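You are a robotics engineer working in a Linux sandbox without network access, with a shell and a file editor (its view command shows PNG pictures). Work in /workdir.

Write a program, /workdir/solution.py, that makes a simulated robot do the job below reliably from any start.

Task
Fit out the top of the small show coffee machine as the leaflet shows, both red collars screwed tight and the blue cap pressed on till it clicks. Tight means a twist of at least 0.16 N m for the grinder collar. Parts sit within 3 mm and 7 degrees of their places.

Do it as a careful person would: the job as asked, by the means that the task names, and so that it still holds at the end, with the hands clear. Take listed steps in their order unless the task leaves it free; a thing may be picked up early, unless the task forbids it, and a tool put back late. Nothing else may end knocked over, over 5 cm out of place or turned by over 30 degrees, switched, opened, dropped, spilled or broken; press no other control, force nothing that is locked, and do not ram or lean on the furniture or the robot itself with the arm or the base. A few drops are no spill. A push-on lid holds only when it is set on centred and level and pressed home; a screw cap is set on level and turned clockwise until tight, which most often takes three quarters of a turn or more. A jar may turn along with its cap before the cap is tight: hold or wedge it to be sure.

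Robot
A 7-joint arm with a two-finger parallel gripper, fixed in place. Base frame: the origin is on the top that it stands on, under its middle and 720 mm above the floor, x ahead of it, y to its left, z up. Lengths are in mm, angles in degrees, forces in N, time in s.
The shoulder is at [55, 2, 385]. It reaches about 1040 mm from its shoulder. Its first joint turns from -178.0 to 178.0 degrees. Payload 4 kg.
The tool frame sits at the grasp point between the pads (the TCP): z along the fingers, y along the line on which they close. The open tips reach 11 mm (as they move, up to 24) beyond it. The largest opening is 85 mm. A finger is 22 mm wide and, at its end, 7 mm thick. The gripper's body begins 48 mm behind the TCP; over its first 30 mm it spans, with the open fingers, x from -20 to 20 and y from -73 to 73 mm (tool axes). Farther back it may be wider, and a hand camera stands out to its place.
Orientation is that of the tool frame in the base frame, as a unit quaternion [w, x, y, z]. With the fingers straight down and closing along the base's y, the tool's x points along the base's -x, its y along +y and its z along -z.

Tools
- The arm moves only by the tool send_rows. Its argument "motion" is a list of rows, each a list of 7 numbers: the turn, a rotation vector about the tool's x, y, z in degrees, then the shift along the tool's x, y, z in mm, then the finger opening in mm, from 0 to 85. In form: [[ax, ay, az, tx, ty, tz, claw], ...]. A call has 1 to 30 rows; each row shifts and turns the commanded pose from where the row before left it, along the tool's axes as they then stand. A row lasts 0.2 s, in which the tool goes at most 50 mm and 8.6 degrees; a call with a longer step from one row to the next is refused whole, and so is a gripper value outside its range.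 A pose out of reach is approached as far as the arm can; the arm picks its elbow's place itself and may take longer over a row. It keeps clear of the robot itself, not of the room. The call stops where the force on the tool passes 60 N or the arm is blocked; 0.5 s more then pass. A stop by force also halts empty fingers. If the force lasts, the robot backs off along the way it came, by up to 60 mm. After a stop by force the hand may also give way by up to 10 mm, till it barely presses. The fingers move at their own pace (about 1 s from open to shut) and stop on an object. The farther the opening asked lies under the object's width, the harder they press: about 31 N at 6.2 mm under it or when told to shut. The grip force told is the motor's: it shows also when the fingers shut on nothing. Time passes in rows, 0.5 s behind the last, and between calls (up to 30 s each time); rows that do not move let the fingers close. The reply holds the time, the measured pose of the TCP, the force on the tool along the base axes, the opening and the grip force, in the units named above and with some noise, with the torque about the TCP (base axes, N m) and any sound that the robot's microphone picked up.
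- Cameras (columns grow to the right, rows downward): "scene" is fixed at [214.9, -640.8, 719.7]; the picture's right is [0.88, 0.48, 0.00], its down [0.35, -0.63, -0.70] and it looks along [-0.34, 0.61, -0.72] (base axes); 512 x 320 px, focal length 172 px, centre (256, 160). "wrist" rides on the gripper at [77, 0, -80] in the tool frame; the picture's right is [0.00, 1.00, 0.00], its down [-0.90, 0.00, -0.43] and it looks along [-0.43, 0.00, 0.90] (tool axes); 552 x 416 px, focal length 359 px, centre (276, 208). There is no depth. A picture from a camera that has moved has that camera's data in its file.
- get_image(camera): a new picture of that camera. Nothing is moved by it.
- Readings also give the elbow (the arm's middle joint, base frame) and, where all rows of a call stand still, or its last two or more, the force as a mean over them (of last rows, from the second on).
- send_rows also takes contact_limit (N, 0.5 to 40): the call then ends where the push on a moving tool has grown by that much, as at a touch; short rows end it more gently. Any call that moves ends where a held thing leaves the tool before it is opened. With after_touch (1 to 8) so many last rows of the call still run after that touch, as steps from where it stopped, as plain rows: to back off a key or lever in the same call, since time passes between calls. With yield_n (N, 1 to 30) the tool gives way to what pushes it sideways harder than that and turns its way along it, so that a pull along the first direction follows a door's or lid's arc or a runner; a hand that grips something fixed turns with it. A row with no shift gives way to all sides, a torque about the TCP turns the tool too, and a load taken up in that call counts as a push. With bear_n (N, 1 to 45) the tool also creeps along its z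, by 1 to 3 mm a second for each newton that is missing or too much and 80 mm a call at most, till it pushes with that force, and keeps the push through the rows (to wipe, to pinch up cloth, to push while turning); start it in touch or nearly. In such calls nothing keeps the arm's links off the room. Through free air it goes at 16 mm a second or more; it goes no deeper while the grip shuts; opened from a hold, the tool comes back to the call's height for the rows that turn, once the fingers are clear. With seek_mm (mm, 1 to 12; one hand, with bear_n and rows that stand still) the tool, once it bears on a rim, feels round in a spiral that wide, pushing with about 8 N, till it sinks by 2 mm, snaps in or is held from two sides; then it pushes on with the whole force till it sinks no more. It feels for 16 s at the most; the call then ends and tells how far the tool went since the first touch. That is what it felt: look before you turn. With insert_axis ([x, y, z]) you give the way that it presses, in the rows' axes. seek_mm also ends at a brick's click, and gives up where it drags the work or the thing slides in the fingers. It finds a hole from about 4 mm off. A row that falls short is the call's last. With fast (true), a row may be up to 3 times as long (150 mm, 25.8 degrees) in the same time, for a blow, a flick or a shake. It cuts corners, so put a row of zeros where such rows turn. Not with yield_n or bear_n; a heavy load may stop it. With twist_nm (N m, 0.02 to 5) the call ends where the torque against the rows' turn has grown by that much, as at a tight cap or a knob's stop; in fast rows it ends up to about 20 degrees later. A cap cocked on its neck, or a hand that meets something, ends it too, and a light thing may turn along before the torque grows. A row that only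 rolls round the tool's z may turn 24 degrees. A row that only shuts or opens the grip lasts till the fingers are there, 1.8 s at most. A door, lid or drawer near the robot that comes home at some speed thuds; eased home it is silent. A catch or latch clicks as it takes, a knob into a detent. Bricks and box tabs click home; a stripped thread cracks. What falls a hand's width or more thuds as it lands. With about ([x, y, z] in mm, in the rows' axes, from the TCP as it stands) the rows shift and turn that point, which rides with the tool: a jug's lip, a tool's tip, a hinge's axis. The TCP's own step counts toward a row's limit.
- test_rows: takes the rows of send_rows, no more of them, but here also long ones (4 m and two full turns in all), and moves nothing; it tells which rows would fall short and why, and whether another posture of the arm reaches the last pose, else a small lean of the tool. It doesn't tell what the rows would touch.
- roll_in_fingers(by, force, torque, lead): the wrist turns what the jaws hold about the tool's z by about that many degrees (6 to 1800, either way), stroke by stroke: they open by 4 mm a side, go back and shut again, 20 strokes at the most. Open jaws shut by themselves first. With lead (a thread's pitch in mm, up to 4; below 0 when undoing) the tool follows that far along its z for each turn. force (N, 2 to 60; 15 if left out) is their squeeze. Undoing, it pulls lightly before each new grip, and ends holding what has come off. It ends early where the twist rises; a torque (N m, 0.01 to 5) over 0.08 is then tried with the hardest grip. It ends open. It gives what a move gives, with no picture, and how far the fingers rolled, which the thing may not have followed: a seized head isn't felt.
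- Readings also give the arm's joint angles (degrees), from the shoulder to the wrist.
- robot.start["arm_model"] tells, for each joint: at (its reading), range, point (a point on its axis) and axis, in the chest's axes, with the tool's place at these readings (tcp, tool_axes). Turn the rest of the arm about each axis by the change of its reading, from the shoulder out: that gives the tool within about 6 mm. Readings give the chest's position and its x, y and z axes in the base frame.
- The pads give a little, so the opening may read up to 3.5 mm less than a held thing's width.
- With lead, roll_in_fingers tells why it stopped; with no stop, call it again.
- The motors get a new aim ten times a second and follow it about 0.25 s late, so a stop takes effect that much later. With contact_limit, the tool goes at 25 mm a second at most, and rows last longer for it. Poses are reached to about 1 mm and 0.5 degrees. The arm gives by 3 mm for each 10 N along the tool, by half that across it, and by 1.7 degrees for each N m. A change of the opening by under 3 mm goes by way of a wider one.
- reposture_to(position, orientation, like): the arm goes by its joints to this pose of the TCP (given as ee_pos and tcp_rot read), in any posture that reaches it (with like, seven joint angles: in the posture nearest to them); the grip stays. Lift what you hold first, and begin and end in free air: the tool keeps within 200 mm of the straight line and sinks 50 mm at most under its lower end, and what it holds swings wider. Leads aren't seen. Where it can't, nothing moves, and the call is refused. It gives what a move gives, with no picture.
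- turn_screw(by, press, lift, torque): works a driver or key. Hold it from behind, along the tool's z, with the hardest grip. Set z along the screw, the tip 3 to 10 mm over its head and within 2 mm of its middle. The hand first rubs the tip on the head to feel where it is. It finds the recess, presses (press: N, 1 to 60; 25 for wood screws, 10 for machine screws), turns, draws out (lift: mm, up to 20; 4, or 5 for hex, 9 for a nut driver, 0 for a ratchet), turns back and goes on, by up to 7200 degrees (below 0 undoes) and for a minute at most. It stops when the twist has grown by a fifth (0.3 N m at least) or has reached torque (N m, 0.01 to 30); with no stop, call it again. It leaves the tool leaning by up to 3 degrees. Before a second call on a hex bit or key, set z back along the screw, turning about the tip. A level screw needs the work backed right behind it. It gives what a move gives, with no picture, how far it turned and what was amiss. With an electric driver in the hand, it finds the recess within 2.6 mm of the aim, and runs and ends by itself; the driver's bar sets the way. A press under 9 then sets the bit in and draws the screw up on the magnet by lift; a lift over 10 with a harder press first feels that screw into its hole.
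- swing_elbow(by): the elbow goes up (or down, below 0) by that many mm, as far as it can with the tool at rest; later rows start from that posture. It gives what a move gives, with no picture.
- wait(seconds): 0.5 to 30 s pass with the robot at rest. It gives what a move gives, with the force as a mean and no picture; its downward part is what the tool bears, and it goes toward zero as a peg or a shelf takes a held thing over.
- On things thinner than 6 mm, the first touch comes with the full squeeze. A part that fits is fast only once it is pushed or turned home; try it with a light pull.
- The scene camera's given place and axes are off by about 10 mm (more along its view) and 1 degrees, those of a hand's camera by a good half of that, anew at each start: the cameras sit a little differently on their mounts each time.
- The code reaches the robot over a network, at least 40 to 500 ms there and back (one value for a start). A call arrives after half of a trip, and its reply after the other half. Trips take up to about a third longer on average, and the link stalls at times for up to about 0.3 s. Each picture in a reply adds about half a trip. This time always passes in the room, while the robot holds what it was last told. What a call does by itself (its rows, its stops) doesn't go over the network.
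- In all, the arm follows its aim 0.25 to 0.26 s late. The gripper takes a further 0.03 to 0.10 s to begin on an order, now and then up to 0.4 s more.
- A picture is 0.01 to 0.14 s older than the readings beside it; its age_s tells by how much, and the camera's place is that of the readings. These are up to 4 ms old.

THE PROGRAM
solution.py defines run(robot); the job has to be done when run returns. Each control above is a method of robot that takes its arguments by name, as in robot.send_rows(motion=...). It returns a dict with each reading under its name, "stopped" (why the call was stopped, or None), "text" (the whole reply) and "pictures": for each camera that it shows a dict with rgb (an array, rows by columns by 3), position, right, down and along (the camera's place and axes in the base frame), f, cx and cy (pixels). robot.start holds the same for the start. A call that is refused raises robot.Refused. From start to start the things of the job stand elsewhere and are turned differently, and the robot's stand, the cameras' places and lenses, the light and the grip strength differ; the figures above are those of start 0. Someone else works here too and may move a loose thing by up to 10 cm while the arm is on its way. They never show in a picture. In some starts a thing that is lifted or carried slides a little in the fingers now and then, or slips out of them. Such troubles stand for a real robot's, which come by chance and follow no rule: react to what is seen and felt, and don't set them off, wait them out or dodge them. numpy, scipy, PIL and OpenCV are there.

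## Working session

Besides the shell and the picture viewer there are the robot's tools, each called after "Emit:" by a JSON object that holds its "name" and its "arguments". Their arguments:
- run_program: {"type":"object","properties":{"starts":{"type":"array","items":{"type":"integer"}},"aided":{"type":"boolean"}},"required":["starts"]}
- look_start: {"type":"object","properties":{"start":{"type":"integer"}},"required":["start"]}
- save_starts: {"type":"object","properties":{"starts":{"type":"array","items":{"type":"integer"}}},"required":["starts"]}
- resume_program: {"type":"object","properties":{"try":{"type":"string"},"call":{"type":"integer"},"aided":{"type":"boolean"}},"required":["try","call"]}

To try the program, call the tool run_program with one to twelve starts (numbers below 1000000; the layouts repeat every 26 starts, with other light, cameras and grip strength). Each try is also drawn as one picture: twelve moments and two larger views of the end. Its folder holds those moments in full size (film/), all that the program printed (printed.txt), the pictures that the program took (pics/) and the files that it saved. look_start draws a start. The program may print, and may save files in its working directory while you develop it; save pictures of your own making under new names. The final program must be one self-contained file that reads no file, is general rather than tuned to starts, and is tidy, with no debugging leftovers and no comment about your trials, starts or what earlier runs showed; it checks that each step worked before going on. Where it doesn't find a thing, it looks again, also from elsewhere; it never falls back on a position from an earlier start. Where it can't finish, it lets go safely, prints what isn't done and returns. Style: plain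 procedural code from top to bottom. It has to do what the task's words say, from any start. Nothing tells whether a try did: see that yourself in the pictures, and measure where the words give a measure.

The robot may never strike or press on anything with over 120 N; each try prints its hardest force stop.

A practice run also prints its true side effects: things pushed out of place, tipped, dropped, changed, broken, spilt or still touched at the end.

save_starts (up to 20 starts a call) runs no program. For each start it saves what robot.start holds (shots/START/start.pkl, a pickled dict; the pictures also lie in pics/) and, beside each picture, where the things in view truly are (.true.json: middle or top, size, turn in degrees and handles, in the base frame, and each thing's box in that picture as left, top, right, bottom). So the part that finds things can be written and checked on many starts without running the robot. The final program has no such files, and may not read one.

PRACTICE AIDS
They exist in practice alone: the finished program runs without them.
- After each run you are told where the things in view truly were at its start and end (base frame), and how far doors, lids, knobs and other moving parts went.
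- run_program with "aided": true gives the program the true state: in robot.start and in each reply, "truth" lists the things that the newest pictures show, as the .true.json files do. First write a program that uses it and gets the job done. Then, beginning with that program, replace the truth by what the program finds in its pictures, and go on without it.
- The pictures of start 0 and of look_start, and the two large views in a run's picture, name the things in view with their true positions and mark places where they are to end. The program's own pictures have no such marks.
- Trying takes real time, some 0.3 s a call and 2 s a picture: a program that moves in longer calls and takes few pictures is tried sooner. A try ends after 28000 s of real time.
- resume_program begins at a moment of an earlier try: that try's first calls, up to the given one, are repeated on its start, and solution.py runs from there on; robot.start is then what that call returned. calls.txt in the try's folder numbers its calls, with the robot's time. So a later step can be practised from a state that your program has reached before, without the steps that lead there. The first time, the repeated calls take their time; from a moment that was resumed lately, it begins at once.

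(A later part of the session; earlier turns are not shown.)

```bash
cd /workdir && wc -l src/*.py && cat src/a_base.py src/b_shapes.py src/c_see.py
```

```text
   90 src/a_base.py
  196 src/b_shapes.py
  152 src/c_see.py
  257 src/d_move.py
  430 src/e_find.py
  546 src/f_work.py
 1671 total
"""Fits out the top of the show coffee machine in the order of its leaflet.

The hand camera finds the machine by the two words on its top, and the parts by their outlines.
Each part is picked up, measured in the fingers, felt into its seat and looked at there.
A part that has been moved or has slipped is looked for, and stood up again if it has fallen over.

Lengths are in mm and angles in degrees. A pose is a 4 x 4 matrix in the base frame.
A part's own frame has its origin in the middle of its foot and z along its axis.
"""
from contextlib import suppress
from itertools import islice

import cv2
import numpy as np
from scipy.optimize import least_squares
from scipy.spatial.transform import Rotation

# The arm and the hand.
SHOULDER = np.array([60.0, 0.0, 385.0])
UPPER_ARM, FOREARM, HAND, WRIST_OFFSET = 420.8, 314.3, 309.5, 24.6
JOINT_LIMITS = np.array([150.0, 120.0, 170.0, 141.0, 165.0, 113.0, 165.0])
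CAMERA_PLACE = np.array([77.0, 0.0, -80.0])
CAMERA_AXIS = np.array([-0.4305, 0.0, 0.9026])

# The machine, in a frame on the table under the middle of its top, x toward its front.
TOP = 290.0
LABELS = np.array([[-39.9, -71.45, TOP + 0.4], [-40.05, 70.7, TOP + 0.4]])
HOUSE, DECAF = (-90.0, -72.0), (-90.0, 72.0)

# The leaflet's steps: the part, what it is called, and where the middle of its foot belongs.
STEPS = [("burr", "house burr", (*HOUSE, 290.0)), ("burr", "decaf burr", (*DECAF, 290.0)),
         ("collar", "house collar", (*HOUSE, 296.0)), ("collar", "decaf collar", (*DECAF, 296.0)),
         ("cap", "blue cap", (-10.0, 0.0, 290.5)),
         ("pan", "warming pan", (83.0, 0.0, 290.0)), ("rail", "cup rail", (34.0, 0.0, 290.0)),
         ("hopper", "house hopper", (*HOUSE, 314.0)), ("hopper", "decaf hopper", (*DECAF, 314.0)),
         ("guard", "house guard", (*HOUSE, 332.0)), ("guard", "decaf guard", (*DECAF, 332.0)),
         ("black lid", "house lid", (*HOUSE, 393.0)), ("orange lid", "decaf lid", (*DECAF, 393.0))]

# The robot, its latest readings and all that is known of the scene.
state = {}


# ---------------------------------------------------------------- geometry

def shift(x=0.0, y=0.0, z=0.0):
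    pose = np.eye(4)
    pose[:3, 3] = x, y, z
    return pose


def turn(x=0.0, y=0.0, z=0.0):
    pose = np.eye(4)
    pose[:3, :3] = cv2.Rodrigues(np.radians([x, y, z], dtype=float))[0]
    return pose


def inverse(pose):
    return np.linalg.inv(pose)


def carried(pose, points):
    return np.asarray(points) @ pose[:3, :3].T + pose[:3, 3]


def length(vectors):
    return np.sqrt(np.square(vectors).sum(-1))


def rotation_between(start, end):
    return Rotation.from_matrix(start[:3, :3].T @ end[:3, :3]).as_rotvec(degrees=True)


def line(start, end, step, angle):
    """Evenly spaced poses on the straight way from start (left out) to end."""
    spin, way = rotation_between(start, end), end[:3, 3] - start[:3, 3]
    count = int(max(length(way) / step, length(spin) / angle)) + 1
    return [shift(*way * k / count) @ start @ turn(*spin * k / count) for k in range(1, count + 1)]


def hand_pose(place, heading, lean=0.0):
    """Fingers down at place, the camera toward heading, the wrist leaning away from it."""
    return shift(*place) @ turn(z=heading) @ turn(x=180) @ turn(y=lean)


def viewpoint(target, far, heading, lean):
    return hand_pose(target, heading, lean) @ shift(*-(CAMERA_PLACE + far * CAMERA_AXIS))


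def bearing(place):
    return np.degrees(np.arctan2(place[1] - SHOULDER[1], place[0] - SHOULDER[0]))


# ---------------------------------------------------------------- shapes

def tube(low, high, outer, inner=-np.inf, frame=np.eye(4), half=(0.0, 0.0), weight=1):
    """An upright solid between two heights and two distances from a rectangle, which is mostly a point.

    Its weight tells how much its edges count in a picture.
    """
    return dict(low=low, high=high, outer=outer, inner=inner, frame=frame, half=np.array(half), weight=weight)


def box(x, y, z):
    return tube(*z, 0.0, frame=shift(np.mean(x), np.mean(y)), half=(np.ptp(x) / 2, np.ptp(y) / 2))


def placed(solids, pose):
    return [dict(solid, frame=pose @ solid["frame"]) for solid in solids]


def distance(solids, points):
    """How far each point is from the nearest solid; below zero inside it."""
    nearest = np.full(points.shape[:-1], np.inf)
    for solid in solids:
        x, y, z = np.moveaxis(carried(inverse(solid["frame"]), points), -1, 0)
        radius = corner_distance(np.abs(x) - solid["half"][0], np.abs(y) - solid["half"][1])
        nearest = np.minimum(nearest, corner_distance(np.maximum(radius - solid["outer"], solid["inner"] - radius),
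                                                      np.maximum(solid["low"] - z, z - solid["high"])))
    return nearest


def corner_distance(a, b):
    return np.where(np.minimum(a, b) > 0, np.sqrt(a * a + b * b), np.maximum(a, b))


def ring(solid, radius, height, step):
    """Evenly spaced points round a solid, and the direction of the ring at each."""
    angles = np.radians(np.arange(0.5, 361))
    spokes = np.c_[np.cos(angles), np.sin(angles)]
    corners = np.sign(spokes) * solid["half"] + radius * spokes
    way = np.r_[0, np.cumsum(length(np.diff(corners, axis=0)))]
    stops = np.linspace(0, way[-1], max(8, int(way[-1] / step)), endpoint=False)
    here, ahead = (carried(solid["frame"], np.c_[np.interp(at, way, corners[:, 0]), np.interp(at, way, corners[:, 1]),
                                                 0 * at + height]) for at in (stops, stops + 0.01))
    return here, (ahead - here) / 0.01


def skin(solid, step):
    """Points all over the sides of a solid."""
    heights = np.linspace(solid["low"], solid["high"], int((solid["high"] - solid["low"]) / step) + 2)
    corners = carried(solid["frame"], [[x, y, 0] for x in (-1, 1) for y in (-1, 1)] * np.r_[solid["half"], 0])
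    round_it = np.vstack([ring(solid, solid["outer"], 0, step)[0], corners])
    return (round_it + heights[:, None, None] * solid["frame"][:3, 2]).reshape(-1, 3)


def flanks(solid, eye, step):
    """Points on the two lines where a round solid's side turns away from the eye, and their direction."""
    x, y, _ = carried(inverse(solid["frame"]), eye)
    heights = np.arange(solid["low"] + step / 2, solid["high"] - step / 2, step)
    if solid["half"].any() or np.hypot(x, y) < 2 * solid["outer"]:
        heights = []
    spread = np.arccos(solid["outer"] / max(np.hypot(x, y), solid["outer"], 1))
    points = [(solid["outer"] * np.cos(angle), solid["outer"] * np.sin(angle), height)
              for angle in np.arctan2(y, x) + np.array([-spread, spread]) for height in heights]
    return carried(solid["frame"], np.reshape(points, (-1, 3))), np.tile(solid["frame"][:3, 2], (len(points), 1))


def outline(solids, eye, step):
    """The edges that an eye sees of some solids, as points and directions; walls without thickness are clear."""
    sharp = [(solid, step / solid["weight"]) for solid in solids if solid["weight"]]
    pieces = [ring(solid, radius, height, fine) for solid, fine in sharp for radius in {solid["outer"], solid["inner"]}
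              for height in {solid["low"], solid["high"]} if radius >= 0]
    points, directions = map(np.vstack, zip(*pieces, *(flanks(solid, eye, fine) for solid, fine in sharp)))
    rays = (eye - points) / length(eye - points)[:, None]
    seen = distance(solids, points + np.arange(0.0, 60.0, 1.2)[:, None, None] * rays).min(0) > -0.15
    return points[seen], directions[seen]


def tip_reach(width):
    """How far the fingertips reach beyond the TCP at an opening."""
    return np.sqrt(57.15 ** 2 - (width / 2 - 5.4) ** 2) - 32.85


def finger_solids(width):
    gap, tip = width / 2, tip_reach(width)
    links = [(11, gap, gap + 8, tip - 12, tip), (11, gap, gap + 13, tip - 38, tip - 12),
             (15, gap, gap + 25, tip - 52, tip - 38), (20, 0, 64 + width * 9 / 85, -95, tip - 52)]
    return [box((-half, half), (side * near, side * far), (back, front))
            for half, near, far, back, front in links for side in (-1, 1)]


def finger_sweep(width, opening):
    """Closely spaced points on the way that the fingertips take as they shut."""
    return np.array([(x, side * y, tip_reach(width)) for x in np.arange(-11, 12, 2) for side in (-1, 1)
                     for y in np.arange(width / 2, opening / 2 + 8, 1.5)])


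# ---------------------------------------------------------------- the parts and their surroundings

# The edges that each part shows in a picture.
RAIL_END, PAN_FLOOR = 118, 4.5
LID = [tube(7, 10, 58.2), tube(12, 29.5, 11)]
SHAPES = {
    "burr": [tube(0, 24, 19.6, 14.8)],
    "collar": [tube(0, 31.7, 28.9, 25), tube(26, 32, 28.6, 17)],
    "cap": [tube(0, 17.5, 18.8, 15.5), tube(15, 17.8, 17, weight=0)],
    "pan": [tube(20, 20, 3, 1.6, half=(97, 37))]
    + [tube(3, 3, 1.5, frame=shift(y=rib), half=(88.5, 0)) for rib in range(-28, 29, 14)],
    "rail": [tube(-110, 110, 5.65, frame=shift(z=52) @ turn(y=90))]
    + [tube(0, 13, 13, frame=shift(x=end), weight=3) for end in (-RAIL_END, RAIL_END)]
    + [tube(18, 44, 6, frame=shift(x=end)) for end in (-RAIL_END, RAIL_END)],
    "hopper": [tube(0, 18, 16, 13.7), tube(18, 26, 20, 13.7), tube(26, 26, 24), tube(54, 85.5, 58, 58)],
    "guard": [tube(22, 24, 22.9), tube(27.5, 55.5, 7), tube(0, 28, 12.5, weight=0)],
    "black lid": LID,
    "orange lid": LID,
}
# The room that each part takes up.
BODIES = dict(SHAPES, pan=[tube(0, 2, 5, half=(95, 35)), tube(0, 20, 5, 2, half=(95, 35))],
              hopper=[tube(0, 25, 20), tube(25, 39, 38, 22), tube(39, 53, 56, 40), tube(53, 86, 58, 55)])
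HEIGHTS = {"burr": 24, "collar": 32, "cap": 19, "pan": 20, "rail": 58, "hopper": 86, "guard": 56,
           "black lid": 30, "orange lid": 30}
RADII = {"burr": 20, "collar": 29, "cap": 19, "pan": 105, "rail": 131, "hopper": 58, "guard": 23,
         "black lid": 58, "orange lid": 58}
LONG_PARTS = ("pan", "rail")
UNCOVERED = ("pan", "rail", "black lid", "orange lid")

# The machine's body, and on it the two necks, the chute and the edge of its top.
MACHINE = [box((-160, 57), (-148, 148), (0, TOP)), box((57, 150), (-148, 148), (186, TOP)),
           box((57, 158), (-148, 148), (0, 41)), box((57, 125), (-135, 135), (41, 186)),
           box((-63, -21), (-170, 170), (0, 8)), box((-63, -21), (-151, 151), (0, 26))]
FITTINGS = [tube(TOP, 304, 24.4, 20.6, shift(-90, y)) for y in (-72, 72)] + [
    tube(TOP, 298, 14.3, 11.2, shift(-10)), tube(TOP - 1.5, TOP - 1.5, 2, frame=shift(-6), half=(152, 146))]
# The robot's own stand, the room, and the hand behind its fingers (in the tool frame).
STAND = [box((-90, 120), (-128, 214), (69, 100)), tube(0, 69, 105), tube(100, 300, 48, frame=shift(x=60)),
         tube(100, 900, 30, frame=shift(-56, 170)), box((-75, 30), (118, 222), (795, 900))]
TABLE_TOP = [tube(-99, 0, 2000)]
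WALL = [box((-900, -195), (-2000, 2000), (0, 2000))]
HAND_SOLIDS = [box((-38, 38), (-43, 43), (-142, -78)), box((38, 95), (-19, 19), (-116, -76)),
               box((-54, -38), (-22, 22), (-124, -82)), box((-40, 77), (-47, 47), (-172, -138)),
               tube(-260, -172, 46), tube(-340, -260, 58)]

# Bounds on red over green, blue over green and brightness, all relative to the table.
COLOURS = {"orange lid": ((1.35, 0.0, 0.2), (9.0, 0.72, 2.0)), "collar": ((1.5, 0.75, 0.08), (9.0, 1.3, 0.8)),
           "cap": ((0.0, 1.3, 0.1), (0.8, 9.0, 1.2)), "black lid": ((0.8, 0.8, 0.0), (1.2, 1.25, 0.7))}
GREY = ((0.8, 0.8, 0.1), (1.25, 1.25, 2.0))
# For parts whose empty seats have like edges: radius and height of a circle on them, and bounds on its brightness.
FACES = {"burr": (17.2, 24, 0.42, 9.0), "black lid": (42, 11, 0.0, 0.36)}
# How well the edges in a picture must agree with a part's outline.
PASS_MARKS = {"orange lid": 0.65, "collar": 0.6, "cap": 0.6, "black lid": 0.7, "hopper": 0.5, "pan": 0.55,
              "rail": 0.36, "burr": 0.55, "guard": 0.48}
# Shifts from which the fit of a part with many parallel edges is begun again.
SECOND_GUESSES = {"pan": [(0, 3), (0, 13)], "rail": [(5, 0), (2, 5), (-2, 5)]}
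# The rims, as radius and height, on which a tilted part can touch the table, and the tilts at which to look for it.
RIMS = {"pan": [(40, 0), (40, 20)], "rail": [(13, 0), (13, 14), (6, 54)], "hopper": [(16, 0), (56.5, 54), (58, 86)],
        "guard": [(9, 0), (23, 23), (7, 56)], "black lid": [(54, 0), (58, 8), (11, 30)],
        "orange lid": [(54, 0), (58, 8), (11, 30)]}
AT_REST = dict({kind: [0] for kind in SHAPES}, burr=[0, 90], collar=[0, 90, 180], cap=[0, 90, 180],
               rail=[0, 101], hopper=[0, 53, 180], guard=[0, 57, 72, 116])
ANY_TILT = dict({kind: range(15, 180, 15) for kind in SHAPES}, burr=range(15, 90, 15), pan=[12])
# Spots round the machine's foot, and the middle and half size of the area that is searched.
NOOKS = [(-185, -130, 0), (-60, -170, 0), (100, -165, 0), (185, 0, 0), (100, 165, 0), (-60, 170, 0), (-185, 130, 0)]
TABLE = (250, 60, 0), (350, 790)

# Width in the fingers and, in the part's frame, the lowest height for the fingertips
# and the height at which the pads' middle line crosses the part.
GRIPS = {"burr": (39.6, 9, 19), "collar": (57.7, 9, 21), "cap": (37.8, 3, 12), "pan": (80, 3, 14), "rail": (12, 0, 52),
         "hopper": (4, 66, 82), "guard": (14, 37, 48), "black lid": (22, 15, 25), "orange lid": (22, 15, 25)}
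# Further holds, for standing a fallen part up again: the height at which the pads cross it, and the hand's lean.
RIGHTING = {"burr": [(16, 50), (15, 62), (14, 74), (13, 86), (11, 100)],
            "collar": [(20, 50), (18, 62), (17, 74), (17, 86), (14, 100), (10, 135), (10, 150), (10, 168)],
            "cap": [(13, 50), (13, 62), (12, 74), (11, 86), (8, 100), (5, 135), (5, 150), (5, 165)],
            "guard": [(41, 58), (41, 66), (41, 74), (44, 84), (46, 94), (48, 105), (50, 116), (52, 124)],
            "hopper": [(5, 98), (7, 110), (8, 130), (8, 142), (8, 155), (8, 168)],
            "rail": [(13, 52), (13, 62), (13, 72), (12, 80), (8, 90), (7, 100), (7, 115)]}
RIGHTING_WIDTHS = {"hopper": 33, "rail": 26}
# How high above its place a part first meets its seat, and how near to it it has to come in the fingers.
SEATING = {"burr": (14, 8), "collar": (9, 7.5), "cap": (8, 3), "pan": (6, 8), "rail": (11, 2), "hopper": (14, 3),
           "guard": (10, 2.5), "black lid": (7, 2), "orange lid": (7, 2)}
# How far a part stands proud of its place until it is screwed or pressed down.
PROUD = {"collar": 6.5, "cap": 2.0}
# How far a held part may have shifted along and turned about the tool's axes.
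PLAY = {"pan": (0, 0.5, 5, 0, 2, 2), "rail": (0, 0.3, 0, 0, 0, 2), "hopper": (3, 1, 5, 1, 1, 2)}
USUAL_PLAY = (3, 0.2, 5, 0, 0.7, 0)
# For a part that sits askew: the changes from which a fit is begun, its play, and the mark and gain that it needs.
SAGGED = ([(0, 0, 0, sag, 0, twist) for sag in range(-20, 21, 4) for twist in (-4, 0, 4)],
          (3, 1, 5, 3, 3, 3), 0.45, 0.04)
PIVOTED = ([(along, 0, 0, 0, pivot, 0) for pivot in range(-60, 61, 12) for along in (-5, 0, 5)],
           (4, 1, 5, 4, 8, 2), 0.74, 0.15)

STANDOFF = 90  # from where the fingers go straight in to grip
HOVER = 60  # from where a held part goes straight down
CROSSING = 535  # the height at which the tool clears the fitted machine
FLATTEST = 66  # how far the hand can lean close to the table
LYING = 50  # a part that is let go at a greater tilt ends on its side
TIGHT = 0.3  # N m
STILL = [0] * 6


# ---------------------------------------------------------------- pictures

def make_view(picture, tool, width):
    mount = shift(*picture["position"])
    mount[:3, :3] = np.c_[picture["right"], picture["down"], picture["along"]]
    lens = np.array([[picture["f"], 0, picture["cx"] - 0.5], [0, picture["f"], picture["cy"] - 0.5], [0, 0, 1]])
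    rgb = np.asarray(picture["rgb"], np.float32)
    return {"rgb": rgb, "edges": edge_field(rgb), "mount": mount, "lens": lens, "tool": tool, "width": width,
            "masks": {}}


def camera(view):
    return view["mount"] @ state["mount_error"]


def pixels(view, points):
    rays = carried(inverse(camera(view)), points) @ view["lens"].T
    return rays[..., :2] / np.maximum(rays[..., 2:], 1.0)


def from_above(view, image, cells):
    """An image of the view as it falls on a level grid of points."""
    rows, columns = cells.shape[:2]
    grid = np.c_[cells[0, 1] - cells[0, 0], cells[1, 0] - cells[0, 0], cells[0, 0]]
    warp = view["lens"] @ inverse(camera(view))[:3] @ np.vstack([grid, [0, 0, 1]])
    return cv2.warpPerspective(image, warp, (columns, rows), flags=cv2.INTER_LINEAR | cv2.WARP_INVERSE_MAP)


def level_grid(middle, half, step):
    x, y = np.meshgrid(np.arange(-half[0], half[0], step), np.arange(-half[1], half[1], step), indexing="ij")
    return np.dstack([x, y, 0 * x]) + middle


def paint_hull(mask, view, points, value):
    points = points[carried(inverse(camera(view)), points)[:, 2] > 5]
    if len(points) > 2:
        cv2.fillConvexPoly(mask, cv2.convexHull(pixels(view, points).round().astype(np.int32)), value)


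def open_pixels(view, height):
    """Marks where neither the fingers nor the machine nor the robot's stand hide things at a height."""
    height = 8 * round(height / 8)
    if height not in view["masks"]:
        mask = np.zeros(view["rgb"].shape[:2], np.uint8)
        mask[1:-1, 1:-1] = 1
        fixed = [dict(solid, low=max(solid["low"], height))
                 for solid in placed(MACHINE, state["machine"]) + STAND if solid["high"] > height + 4]
        for solid in fixed + placed(finger_solids(view["width"]), view["tool"]):
            paint_hull(mask, view, skin(solid, 25), 0)
        view["masks"][height] = cv2.erode(mask, np.ones((5, 5)))
    return view["masks"][height]


def sample(image, places):
    return cv2.remap(image, np.float32(places).reshape(len(places), -1, 2), None, cv2.INTER_LINEAR)


def edge_field(rgb):
    """For each pixel, twice the angle of the edge there as a complex number that is large at sharp edges."""
    smooth = cv2.GaussianBlur(np.sqrt(rgb), (0, 0), 0.7)
    x, y = cv2.Sobel(smooth, -1, 1, 0), cv2.Sobel(smooth, -1, 0, 1)
    xx, yy, xy = (cv2.GaussianBlur(cv2.transform(product, np.ones((1, 3))), (0, 0), 0.7)
                  for product in (x * x, y * y, x * y))
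    scale = 0.7 * (xx + yy) + 0.3 * cv2.blur(xx + yy, (7, 7)) + 2.0
    return (xx - yy + 2j * xy) / scale


def trace_edges(view, solids, pose, reach):
    """Pairs points of a model's outline with the best edges of the picture within reach (mm) of them."""
    eye = carried(inverse(pose), camera(view)[:3, 3])
    zoom = view["lens"][0, 0] / length(eye)
    points, directions = outline(solids, eye, max(2.0, 3.0 / zoom))
    at = pixels(view, carried(pose, points))
    along = pixels(view, carried(pose, points + directions)) - at
    along /= length(along)[:, None] + 1e-9
    across = along[:, ::-1] * [1, -1]
    steps = int(4 * max(reach * zoom, 1.5))
    offsets = np.arange(-steps - 4, steps + 5) / 4
    places = at[:, None] + offsets[:, None] * across[:, None]
    profile = np.mean([sample(view["rgb"], places + slide * along[:, None]) for slide in (-1.5, 0, 1.5)], 0)
    slope = length(profile[:, 6:] - profile[:, :-6])
    peaks = slope[:, 1:-1] * (slope[:, 1:-1] >= np.maximum(slope[:, 2:], slope[:, :-2]))
    merit = peaks / (peaks + 15) * np.exp(-0.7 * (4 * offsets[4:-4] / steps) ** 2)
    found = at + offsets[4:-4][merit.argmax(1), None] * across
    column, row = np.clip(found.round().astype(int), 0, np.array(view["rgb"].shape[1::-1]) - 1).T
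    agreement = (view["edges"][row, column] * (across @ [1, -1j]) ** 2).real * (merit.max(1) > 0.1)
    seen = open_pixels(view, carried(pose, points)[:, 2].mean())[row, column] > 0
    return points[seen], found[seen], across[seen], agreement[seen], seen.mean()


def edge_misfit(views, traces, pose):
    return np.concatenate([((pixels(view, carried(pose, points)) - found) * across).sum(1) * np.clip(agreement, 0, 0.8)
                           for view, (points, found, across, agreement, _) in zip(views, traces)])


def nudged(pose, frame, change):
    """Pose after a shift and a turn that are given in the axes and about the origin of frame."""
    return frame @ shift(*change[:3]) @ turn(*change[3:]) @ inverse(frame) @ pose


def fit_pose(kind, pose, views, freedom, frame):
    """Lays a part's outline onto the edges in some views; freedom is its likely error in each of six ways."""
    change = np.zeros(6)
    for reach in (3.5, 2.0, 1.2):
        moved = nudged(pose, frame, change * freedom)
        traces = [trace_edges(view, SHAPES[kind], moved, reach) for view in views]
        change = least_squares(lambda x: np.r_[edge_misfit(views, traces, nudged(pose, frame, x * freedom)),
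                                               np.tile(x / 6, 36)], change, loss="cauchy", f_scale=0.7, max_nfev=8).x
    return nudged(pose, frame, change * freedom)


def best_fit(kind, poses, views, freedom, frame):
    """The best of the fits that begin at several poses."""
    fits = [fit_pose(kind, pose, views, np.array(freedom), frame) for pose in poses]
    return max(fits, key=lambda pose: judge(kind, pose, views)[0])


def crosswise(kind, directions):
    """Splits an outline into two groups; for a round part by direction, so that a mere line can't match both."""
    doubled = (directions @ [1, 1j]) ** 2
    # The rim of a held hopper may hide all its edges of one direction.
    if kind in LONG_PARTS or (kind == "hopper" and state["held"]):
        return np.arange(len(doubled)) % 2
    return ((doubled * doubled.sum().conjugate()).real < 0) * 1


def judge(kind, pose, views):
    """How well some views bear out a part at a pose, how many whole views they add up to, and if its colour fits."""
    marks, shares, colours = [], [], []
    for view in views:
        points, _, across, agreement, share = trace_edges(view, SHAPES[kind], pose, 1.2)
        if share > 0.1:
            inside = np.zeros(view["rgb"].shape[:2], np.uint8)
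            paint_hull(inside, view, carried(pose, points), 1)
            colours.append(np.median(view["rgb"][inside > 0], 0))
            groups = crosswise(kind, across)
            marks.append(min((np.bincount(groups, agreement) + agreement.mean()) / (np.bincount(groups) + 1)))
            shares.append(share ** 2)
    if not marks:
        return 0.0, 0.0, False
    red, green, blue = np.average(colours, 0, shares) / state["white"] + 1e-6
    colour, (low, high) = np.array([red / green, blue / green, green]), COLOURS.get(kind, GREY)
    return np.average(marks, 0, shares), sum(shares), (colour > low).all() and (colour < high).all()


def shades(view, middle, radius):
    """The brightness, relative to the table, at those of 36 points on a level circle that a view shows."""
    angles = np.radians(np.arange(0, 360, 10))
    places = pixels(view, middle + radius * np.c_[np.cos(angles), np.sin(angles), 0 * angles])
    return sample(view["rgb"], places)[sample(open_pixels(view, middle[2]), places) > 0].max(1) / state["white"].max()
```

```bash
cd /workdir && cat src/f_work.py
```

```text
# ---------------------------------------------------------------- choosing grips

def holds(kind):
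    """The ways to hold a part: tool poses in the part's frame, each with its width and what speaks against it."""
    width, lowest, aim = GRIPS[kind]
    if kind == "hopper":
        spots = [(shift(0, side * 56.5, aim), 0) for side in (-1, 1)]
    elif kind == "rail":
        spots = [(shift(along, 0, aim) @ turn(x=roll), 0.1 * abs(along) + 0.25 * abs(roll))
                 for along in (-64, -32, 0, 32, 64) for roll in (-46, -39, -32, -24, -12, 0, 12, 24, 32, 39, 46)]
    else:
        spots = [(shift(along, 0, aim), 0.1 * abs(along)) for along in ((-30, 0, 30) if kind == "pan" else (0,))]
    ways = []
    for lean in (0, -8, 8, -16, 16, -24, 24, -33, 33, -43, 43):
        depth = min(14, (aim - lowest - 11 * abs(np.sin(np.radians(lean)))) / np.cos(np.radians(lean)))
        grip = hand_pose((0, 0, 0), 0, lean) @ shift(z=depth - tip_reach(width))
        ways += [(spot @ grip @ shift(z=-short), width, cost + 0.15 * abs(lean) + 0.003 * lean ** 2 + 3 * short)
                 for spot, cost in spots for short in ((0, 6) if abs(lean) < 20 and len(spots) == 1 else (0,))]
    width = RIGHTING_WIDTHS.get(kind, width)
    for spot in [shift(RAIL_END) @ turn(z=yaw) for yaw in (-90, 90)] if kind == "rail" else [np.eye(4)]:
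        ways += [(spot @ hand_pose((0, 0, height), 0, side * lean) @ shift(z=depth - tip_reach(width)),
                  width, 0.4 * lean - depth)
                 for height, lean in RIGHTING.get(kind, []) for side in (-1, 1) for depth in (4, 7)]
    return [(hold, width, cost + 40 * (release_tilt(kind, hold) > LYING)) for hold, width, cost in ways]


def spins(kind):
    """The turns about its axis after which a part is the same as before."""
    return [turn(z=yaw) for yaw in range(0, 360, 180 if kind in LONG_PARTS else 10)]


def merits(poses, solids, opening):
    """How good each tool pose is to work in; minus infinity where it can't be taken."""
    fingers, rest = clearances(poses, solids, opening)
    joints = postures(poses)[0]
    slant = np.degrees(np.arccos(np.clip(-np.asarray(poses)[:, 2, 2], -1, 1)))
    strain = 0.02 * np.abs(joints[:, 6]) + 0.02 * np.abs(joints[:, 4]) + 0.2 * np.maximum(0, 45 - joints[:, 3])
    merit = 1.5 * np.minimum(fingers, 8) + 0.7 * np.minimum(rest, 20) - strain - 0.002 * slant ** 2
    return np.where(np.minimum(fingers, rest) > 0, merit, -np.inf)


def best_first(merit, count):
    return [index for index in np.argsort(-merit)[:count] if merit[index] > -np.inf]


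def release_tilt(kind, hold):
    """The tilt at which to let a part go: so near upright that it drops onto its foot, or else lying on its side."""
    lean = np.degrees(np.arccos(np.clip(-hold[2, 2], -1, 1)))
    if lean - FLATTEST < 0.75 * np.degrees(np.arctan2(rims(kind)[0][0], HEIGHTS[kind] / 2)):
        return max(0, lean - FLATTEST)
    return np.clip(lean - 48, max(AT_REST[kind][:2]), 105)


def tipped(kind, hold, tilt):
    """A held part on a level surface, tilted so that the hand comes nearer to upright."""
    axis = np.cross(hold[:3, 2], [0, 0, -1])
    return resting(kind, turn(*axis * tilt / (length(axis) + 1e-9)))


def regrip_merits(kind, frames, rest, solids):
    """How well a part that lies at rest in each of some frames can be gripped so as to stand it up."""
    tools = np.vstack([rest @ spins(kind) @ hold for hold, _, _ in holds(kind)
                       if release_tilt(kind, hold) < LYING and carried(hold, CAMERA_PLACE)[2] > 50])
    tools = tools[np.argsort(tools[:, 2, 2] + np.abs(tools[:, 2, 1]))[:12]]
    merit = merits(np.vstack(frames[:, None] @ tools), solids, min(85, GRIPS[kind][0] + 20))
    return merit.reshape(len(frames), -1).max(1)


def plan_placing(kind, hold, width, goals, solids):
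    """The one of some goals onto which the arm can best bring a held part down, suitably spun; or None."""
    opening, tilt = min(85, width + 14), release_tilt(kind, hold)
    for goal in goals:
        if goal[2, 3] < TOP / 2 or hold[2, 2] < -0.65:
            poses = goal @ spins(kind) @ tipped(kind, hold, tilt)
            merit = merits(poses @ hold, solids, opening)
            if tilt > LYING and merit.max() > -np.inf:
                later = regrip_merits(kind, goal @ spins(kind), tipped(kind, hold, max(AT_REST[kind][:2])), solids)
                merit += np.where(later > 18, later, -np.inf)
            for pose in poses[best_first(merit, 5)]:
                if climb(shift(z=HOVER) @ pose @ hold, solids, opening, body_points(kind, inverse(hold))):
                    return pose
    return None


def plan_picking(part, goals, solids):
    """A hold that serves to bring a part to one of some goals, its width, and the tool pose and opening; or None."""
    kind, useless = part["kind"], set()
    ways = [(hold, width, part["pose"] @ spin @ hold, cost)
            for hold, width, cost in holds(kind) for spin in spins(kind)]
    snug = min(5, distance(solids, body_points(kind, part["pose"])).min() - 1)
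    tools, costs = (np.array([way[index] for way in ways]) for index in (2, 3))
    for slack, spare in ((20, 2.5), (12, 1.5), (7, 0)):
        opening = min(85, GRIPS[kind][0] + slack)
        merit = merits(tools, solids, opening) - costs
        merit[gaps(solids, tools, finger_sweep(GRIPS[kind][0], opening)) < 0.5] = -np.inf
        ranked = (ways[index] for index in best_first(merit, len(ways)) if id(ways[index][0]) not in useless)
        for hold, width, tool, _ in islice(ranked, 80):
            way, load = np.array(line(tool, tool @ shift(z=-STANDOFF), 10, 5)), body_points(kind, inverse(hold))
            opening = min(85, width + slack)
            if (room([tool, *way], solids, opening).min() > spare and gaps(solids, way, load).min() > snug
                    and climb(way[-1], solids, opening, load)):
                if plan_placing(kind, hold, width, goals, solids) is not None:
                    return hold, width, tool, opening
                useless.add(id(hold))
    return None


def seat_pose(kind, place):
    return state["machine"] @ shift(*place) @ turn(z=90 * (kind in LONG_PARTS))


def free_spots(part, keep_clear=()):
    """Upright poses on bare table, the nearer ones first, that can be reached even when the machine is fitted out."""
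    kind, (cells, bare) = part["kind"], state["bare"]
    solids = obstacles(part) + bodies({"kind": step[0], "pose": seat_pose(step[0], step[2])} for step in STEPS)
    yaws = range(0, 180, 30 if kind in LONG_PARTS else 180)
    poses = np.array([shift(*spot) @ turn(z=bearing(spot) + yaw)
                      for spot in cells[bare > min(RADII[kind], 90) + 35] for yaw in yaws])
    if not len(poses):
        return []
    apart = gaps([*solids, *keep_clear], poses, body_points(kind, np.eye(4), 20))
    merit = merits(poses @ min(holds(kind), key=lambda way: way[2])[0], solids, min(85, GRIPS[kind][0] + 20))
    merit += np.where(apart > 12, 0.3 * apart, -np.inf) - 0.01 * length(poses[:, :3, 3] - part["pose"][:3, 3])
    spots = []
    while merit.max() > -np.inf and len(spots) < 12 * len(yaws):
        spots.append(poses[merit.argmax()])
        merit[(length(poses[:, :3, 3] - spots[-1][:3, 3]) < 90) & (poses[:, :3, 0] @ spots[-1][:3, 0] > 0.94)] = -np.inf
    return spots


# ---------------------------------------------------------------- picking up

def lose(part):
    forget(part)
    state["lost_at"] = middle_of(part["kind"], part["pose"])
    raise RuntimeError(f"the {part['kind']} is no longer where it was")


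def check_place(part, views):
    if not still_there(part, views):
        lose(part)


def sight(part):
    """Looks at a part, if need be from several sides, and gives the view that shows it as a list."""
    for far, aside, slant in ((400, 0, 0), (280, -50, 20), (280, 50, 20)):
        views = look_at(middle_of(part["kind"], part["pose"]), far, aside, slant)
        if still_there(part, views):
            return views
    return lose(part)


def pick(part, goals):
    """Takes a part up with a grip that serves to bring it to one of some goals; tells whether there is such a grip."""
    kind, views = part["kind"], sight(part)
    plan = plan_picking(part, goals, obstacles(part))
    if not plan:
        return False
    hold, expected, tool, opening = plan
    grip, state["claw"] = inverse(part["pose"]) @ tool, opening
    go_to(tool @ shift(z=-STANDOFF))
    views = views if kind in LONG_PARTS or part["pose"][2, 2] < 0.999 else []
    for back in (35, 28):
        views.append(take_view())
        check_place(part, views)
        move(part["pose"] @ grip @ shift(z=-back), contact_limit=8)
    tool = part["pose"] @ grip
    if not move(tool, 4, contact_limit=8) and length(state["tool"][:3, 3] - tool[:3, 3]) > 3:
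        raise RuntimeError(f"the fingers met something beside the {kind}")
    if kind in LONG_PARTS:
        check_place(part, views + [take_view()])
    width = set_fingers(0)
    if abs(width - expected) > min(4, 0.85 * expected):
        set_fingers(opening)
        raise RuntimeError(f"the fingers missed the {kind}")
    x, _, z = (inverse(tool) @ state["tool"])[:3, 3]
    forget(part)
    state["held"] = dict(part, hold=hold @ shift(x, 0, z), width=width)
    move(tool @ shift(z=-STANDOFF))
    return True


def plan_dragging(part, solids):
    """The tool poses between which the shut fingertips can draw a squat part into the open, or None."""
    kind, axis = part["kind"], part["pose"][:3, 2]
    body, middle = body_points(kind, part["pose"]), middle_of(kind, part["pose"])
    tips = [hand_pose([*middle[:2], body[:, 2].max() - 6], heading, lean) @ turn(x=cant)
            for heading in range(0, 360, 8) for lean in range(-56, 57, 7) for cant in range(-36, 37, 12)]
    tools = [shift(z=np.abs(tip[2, :2]) @ [11, 7]) @ tip @ shift(z=-tip_reach(0)) for tip in tips]
    # A part on its side would roll away, unless it is drawn along its axis.
    angles = np.degrees(np.arctan2(axis[1], axis[0])) + np.arange(0, 360, 15 if abs(axis[2]) > 0.3 else 180)
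    ways = [np.array([shift(*(turn(z=angle) @ shift(far))[:2, 3]) for far in range(10, 101, 10)]) for angle in angles]
    ways = [way for way in ways if gaps(solids, way, body).min() > min(distance(solids, body).min() - 1, 5)
            and distance([state["table"]], carried(way[-1], body)).max() < -40]
    for index in best_first(merits(tools, solids, 0), 40) if HEIGHTS[kind] < 60 and RADII[kind] < 30 else ():
        tool, over = tools[index], shift(z=25) @ tools[index]
        clear = [way for way in ways if room([*way @ tool, way[-1] @ over], solids, 0).min() > 0]
        if clear and room(line(over, over @ shift(z=-60), 10, 5), solids, 0).min() > 0:
            return tool, max(clear, key=lambda way: gaps(solids, way, body).sum())[-1] @ tool
    return None


def drag_out(part):
    """Draws a part into the open; tells whether there is room for that."""
    plan = plan_dragging(part, obstacles(part))
    if plan:
        start, end = plan
        set_fingers(0)
        go_to(shift(z=25) @ start @ shift(z=-60))
        move(shift(z=25) @ start, contact_limit=6)
        move(shift(z=-4) @ start, 1.5, contact_limit=3)
        move(end @ inverse(start) @ state["aim"], 5, contact_limit=15)
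        rise(25)
        forget(part)
        look_over(carried(state["tool"], [0, 0, tip_reach(0)]) * [1, 1, 0], 130)
    return bool(plan)


def check_hold():
    """Measures how the part sits in the fingers, where it may have slid or, more rarely, sagged or pivoted."""
    held, views = state["held"], [take_view()]
    kind, pads, pose = held["kind"], state["tool"] @ shift(z=12), state["tool"] @ inverse(held["hold"])
    play = PLAY.get(kind, USUAL_PLAY)
    best = best_fit(kind, [shift(z=-slide * play[2]) @ pose for slide in (0, 0.8, 1.6)], views, play, pads)
    # The camera looks along the rail and can't see it pivot.
    for changes, freedom, least, gain in {"rail": [], "hopper": [SAGGED, PIVOTED]}.get(kind, [PIVOTED]):
        mark, looks, _ = judge(kind, best, views)
        if looks and mark < 0.7:
            starts = [nudged(shift(z=-slide) @ pose, pads, change) for change in changes for slide in (0, 7, 14)]
            askew = best_fit(kind, starts, views, freedom, pads)
            best = askew if judge(kind, askew, views)[0] > max(mark + gain, least) else best
    held["seen"] = kind in LONG_PARTS or judge(kind, best, views)[0] > 0.4
    if held["seen"]:
        held["hold"] = inverse(best) @ state["tool"]


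# ---------------------------------------------------------------- putting down

def bring_over(goals):
    """Carries the held part to just above one of some goals; gives the pose in which it is to be let go."""
    held = state["held"]
    for _ in range(2):
        hold = held["hold"]
        goal = plan_placing(held["kind"], hold, held["width"], goals, obstacles())
        if goal is None:
            raise RuntimeError(f"there is no room to put the {held['kind']} down")
        go_to(shift(z=HOVER) @ goal @ hold)
        check_hold()
        if length(rotation_between(hold, held["hold"])) < 6:
            break
    return goal


def lower(goal, start):
    """Feels the held part down from a height over goal; tells how far above goal it meets something."""
    target = goal @ state["held"]["hold"]
    if move(shift(z=start) @ target, contact_limit=6):
        move(shift(z=-4) @ target, 1.5, contact_limit=6)
    return state["tool"][2, 3] - target[2, 3]


def release():
    held, state["held"] = state["held"], None
    set_fingers(min(85, held["width"] + 14))
    move(state["aim"] @ shift(z=-25), 8)
    rise(50)


def set_down(goals):
    """Stands the held part on the table and looks how it has come to rest."""
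    goal = bring_over(goals)
    lower(goal, 12)
    release()
    if not examine(goal[:3, 3] * [1, 1, 0]):
        look_over(goal[:3, 3] * [1, 1, 0], 260)


def set_aside(part, keep_clear=()):
    """Stands a part upright on a free spot; tells whether it could be gripped for that."""
    goals = free_spots(part, keep_clear)
    picked = pick(part, goals)
    if picked:
        set_down(goals)
    return picked


def clear_the_way(part):
    """Sets aside the loose parts that keep the hand from gripping or drawing a part; tells whether it moved any."""
    solids = obstacles(*state["loose"])
    grip = plan_picking(part, free_spots(part), solids)
    tools = [grip[2]] if grip else plan_dragging(part, solids) or []
    way = [pose for tool in tools for pose in line(tool @ shift(z=-STANDOFF), tool, 30, 5)]
    hand = [solid for pose in way for solid in placed(HAND_SOLIDS + finger_solids(60), pose)]
    in_the_way = [other for other in state["loose"]
                  if other is not part and distance(hand, body_points(other["kind"], other["pose"])).min() < 12]
    return any([set_aside(other, [dict(solid, outer=solid["outer"] + 25) for solid in hand]) for other in in_the_way])


def make_reachable(part):
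    """Does one thing toward getting a grip on a part: stands it elsewhere, draws it out or clears the way to it."""
    its_place = bodies([part]) if part["pose"][2, 2] > 0.99 else []
    if not (set_aside(part, its_place) or drag_out(part) or clear_the_way(part)):
        raise RuntimeError(f"there is no room to grip the {part['kind']}")


def slide_home(along):
    """Slides the pan to and fro along its length; tells whether it has sunk so that ridges stop it at both ends."""
    start, stop = state["tool"][:3, 3] @ along, np.inf
    for way in (8, -8, 8):
        rise(1)
        move(shift(*(start + way - state["aim"][:3, 3] @ along) * along) @ state["aim"], 1, contact_limit=7)
        earlier, stop = stop, state["tool"][:3, 3] @ along
        move(shift(z=-9) @ state["aim"], 1.5, contact_limit=9)
        if abs(stop - earlier) < 4:
            return True
    return False


def seat(goal):
    """Feels the held part into its seat, trying all round the aim where it lands on a rim."""
    held, kind = state["held"], state["held"]["kind"]
    entry, enough = SEATING[kind]
    for far in (0, 0, 1.2, 2.4):
        for angle in np.linspace(0, 360, np.clip(round(4 * far), 1, 2 if kind == "pan" else 10), endpoint=False):
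            height = lower(shift(*(turn(z=angle) @ shift(far))[:2, 3]) @ goal, entry + 7)
            if height < enough and (kind != "pan" or slide_home(goal[:3, 0])):
                return
            rise(max(entry + 7 - height, 5))
        if kind == "rail":
            # The camera can't tell how far the rail has slid, so its feet feel for the top beside the pins.
            rise(12)
            slide = lower(shift(*-24 * state["machine"][:2, 0]) @ goal, entry + 19)
            held["hold"] = shift(z=slide) @ held["hold"]
            rise(entry + 7)
        else:
            rise(20)
            check_hold()
    raise RuntimeError(f"the {kind} did not go into its seat")


def hand_over(pose, opening, height):
    """Brings the empty hand, fingers straight down, to a height over a fitted part."""
    poses = [hand_pose(pose[:3, 3] + [0, 0, height], heading) for heading in range(-180, 180, 10)]
    tool = poses[np.argmax(merits([shift(z=40) @ pose for pose in poses], obstacles(), opening))]
    set_fingers(opening)
    go_to(shift(z=40) @ tool)
    move(shift(z=25) @ tool)
    move(tool, 3, contact_limit=6)


def screw(degrees):
    return note(state["robot"].roll_in_fingers(by=degrees, force=30, torque=TIGHT, lead=2 if degrees > 0 else -2))


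def tighten(goal):
    """Screws a collar down until the wrist feels it is tight; backs it off first if it has jammed."""
    for jammed in (False, True):
        hand_over(goal, 74, 18 + tip_reach(58))
        if jammed:
            screw(-360)
        for _ in range(5):
            if screw(1800)["stopped"]:
                break
        set_fingers(0)
        tight = any(send([[0, 0, 1, 0, 0, 0]] + [STILL] * 3)["wrist_torque"][2] > TIGHT for _ in range(25))
        set_fingers(74)
        rise(75)
        if tight and sits_right("collar", goal, 0)[0]:
            return
    raise RuntimeError("the collar did not screw down tight")


def press_home(goal):
    """Presses the cap with the shut fingertips until it clicks."""
    hand_over(goal, 0, HEIGHTS["cap"] + tip_reach(0))
    for force in (20, 30, 42):
        send([STILL] * 8, bear_n=force)
        clicked = "snap" in state["sounds"] or "click" in state["sounds"]
        if clicked:
            break
    rise(60)
    set_fingers(60)
    if not (clicked and sits_right("cap", goal, 0)[0]):
        raise RuntimeError("the cap did not click home")


def seen_in_place(kind, goal, views, proud):
    """Whether some views show a part at goal or no more than proud above it, and its pose if they show it at all."""
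    middle, starts = middle_of(kind, goal), [shift(z=height) @ goal for height in (0, 3.5, 7)]
    pose = best_fit(kind, starts, views, (2, 2, 4, 1, 1, kind in LONG_PARTS), shift(*middle))
    x, y, z = middle_of(kind, pose) - middle
    mark, _, coloured = judge(kind, pose, views)
    if mark < 0.7 * PASS_MARKS[kind] or (kind in COLOURS and not coloured):
        return False, None
    # The height of a long part shows less clearly than that of a round one.
    blur = 3.5 * (kind in LONG_PARTS)
    level = length(rotation_between(goal, pose)) < 5
    return level and np.hypot(x, y) < 2.5 and -3.5 - blur < z < 2 + blur + proud, pose


def sits_right(kind, goal, proud):
    """Looks at a fitted part, from more sides if it doesn't seem to be in its place."""
    views, verdict = [], (False, None)
    for aside in (-80, 80) if kind in LONG_PARTS else (None, -80, 80):
        views += [take_view()] if aside is None else look_at(middle_of(kind, goal), 280, aside, 25)
        verdict = seen_in_place(kind, goal, views, proud) if views else verdict
        if verdict[0]:
            break
    return verdict


def fell_into_place(kind, goal):
    """Whether a part that was lost right over its seat has dropped into it; one that stuck halfway counts as loose."""
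    middle = middle_of(kind, goal)
    views = look_twice(middle, 280) if length((state.get("lost_at", np.inf) - middle)[:2]) < 80 else []
    if not views:
        return False
    right, pose = seen_in_place(kind, goal, views, PROUD.get(kind, 0))
    if not right:
        tilt = 280 / RADII[kind]
        starts = [shift(z=z) @ goal @ askew for x in (-1, 0, 1) for y in (-1, 0, 1) for z in (3, 8, 13)
                  for askew in (shift(5 * x, 5 * y), turn(tilt * x, tilt * y))]
        pose = best_fit(kind, starts, views, (4, 4, 4, 8, 8, 2 * (kind in LONG_PARTS)), shift(*middle))
    radius, height, darkest, lightest = FACES.get(kind, (1, HEIGHTS[kind], 0, np.inf))
    face = np.concatenate([shades(view, carried(pose, [0, 0, height]), radius) for view in views])
    if not darkest < face.mean() < lightest:
        return False
    part = measured(kind, pose, views)
    if not right and part["mark"] > 1:
        state["loose"].append(part)
        del state["lost_at"]
    return right


def keep_in_reach(part, goal):
    """Sets aside the other parts that the arm could no longer get at once this one is at goal."""
    for other in [other for other in state["loose"] if other is not part]:
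        solids = obstacles(other) + placed(BODIES[part["kind"]], goal)
        tools = [other["pose"] @ spin @ hold for hold, _, _ in holds(other["kind"]) for spin in spins(other["kind"])]
        now, then = (room(tools, around, GRIPS[other["kind"]][0]).max() for around in (obstacles(other), solids))
        if then < min(now - 1, 8):
            set_aside(other)


def put_on(kind, goal):
    """Fetches the loose part of a kind that lies on the side of goal, and puts it into its seat."""
    side = np.sign((goal - state["machine"])[1, 3])
    for attempt in range(5):
        part = max(find(kind), key=lambda part: side * part["pose"][1, 3] + 9 * part["pose"][2, 3])
        if goal[2, 3] + HEIGHTS[kind] > SHOULDER[2]:
            keep_in_reach(part, goal)
        if not pick(part, [goal]):
            make_reachable(part)
            continue
        state["sounds"] = ""
        spun_goal = bring_over([goal])
        if state["held"]["seen"] or attempt:
            seat(spun_goal)
            release()
            return
        # A part that can't be made out in the fingers may hang by an edge, so it is gripped afresh.
        set_down(free_spots(state["held"]))
    raise RuntimeError(f"no grip was found on the {kind}")


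def fit(kind, goal):
    """Does one step of the leaflet, or what is left of it."""
    if not any(part["pose"] is goal for part in state["fitted"]):
        if not fell_into_place(kind, goal):
            put_on(kind, goal)
        state.pop("lost_at", None)
        state["fitted"].append({"kind": kind, "pose": goal, "fast": kind not in PROUD})
    part = next(part for part in state["fitted"] if part["pose"] is goal)
    right, pose = sits_right(kind, goal, 0 if part["fast"] else PROUD[kind])
    if not right:
        state["fitted"] = [other for other in state["fitted"] if other is not part]
        if pose is None:
            state["lost_at"] = middle_of(kind, goal)
        else:
            state["loose"].append({"kind": kind, "pose": pose})
        raise RuntimeError(f"the {kind} does not sit in its place")
    if not part["fast"]:
        (tighten if kind == "collar" else press_home)(goal)
        part["fast"] = True


# ---------------------------------------------------------------- the job

def back_off():
    """Draws the fingers out of whatever they are at, if there is room behind the hand."""
    behind = state["aim"] @ shift(z=-40)
    here, there = room([state["aim"], behind], *setting())
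    if there > min(here, 5) - 1:
        move(behind, contact_limit=10)


def persist(name, action, *arguments):
    """Tries an action until it works, each time with an empty hand; tells whether it did."""
    troubles = []
    while len(troubles) < 9 and max(map(troubles.count, troubles), default=0) < 4:
        try:
            if troubles and "machine" in state:
                back_off()
            if state["held"]:
                set_down(free_spots(state["held"]))
            action(*arguments)
            return True
        except (RuntimeError, state["robot"].Refused) as trouble:
            print(f"{name}: {trouble}")
            troubles.append(str(trouble))
    return False


def let_go():
    """Lowers whatever is still held until it rests on something, and opens the fingers."""
    if state["held"]:
        move(shift(z=10 - state["aim"][2, 3]) @ state["aim"], contact_limit=4)
        release()


def check_all(steps):
    """Takes the hand clear of the machine, and looks whether the uncovered parts have stayed in their places."""
    views = [view for aside in (-50, 50) for view in look_at(carried(state["machine"], [0, 0, 330]), 360, aside, 15)]
    for _, kind, goal in steps:
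        if kind in UNCOVERED and not (views and seen_in_place(kind, goal, views, 1)[0]):
            fit(kind, goal)


def run(robot):
    state.clear()
    state.update(robot=robot, claw=85, sounds="", mount_error=np.eye(4), held=None, loose=[], fitted=[], clutter=[])
    note(robot.start)
    if not (persist("finding the machine", find_machine) and persist("finding the parts", survey)):
        print("Nothing is done.")
        return
    steps = [(name, kind, seat_pose(kind, place)) for kind, name, place in STEPS]
    for index, (name, kind, goal) in enumerate(steps):
        if not persist(name, fit, kind, goal):
            with suppress(RuntimeError, robot.Refused):
                let_go()
                back_off()
            print("Not done:", ", ".join(step[0] for step in steps[index:]))
            return
    print("All parts are fitted." if persist("last look", check_all, steps) else "Not done: a part has left its place.")
```

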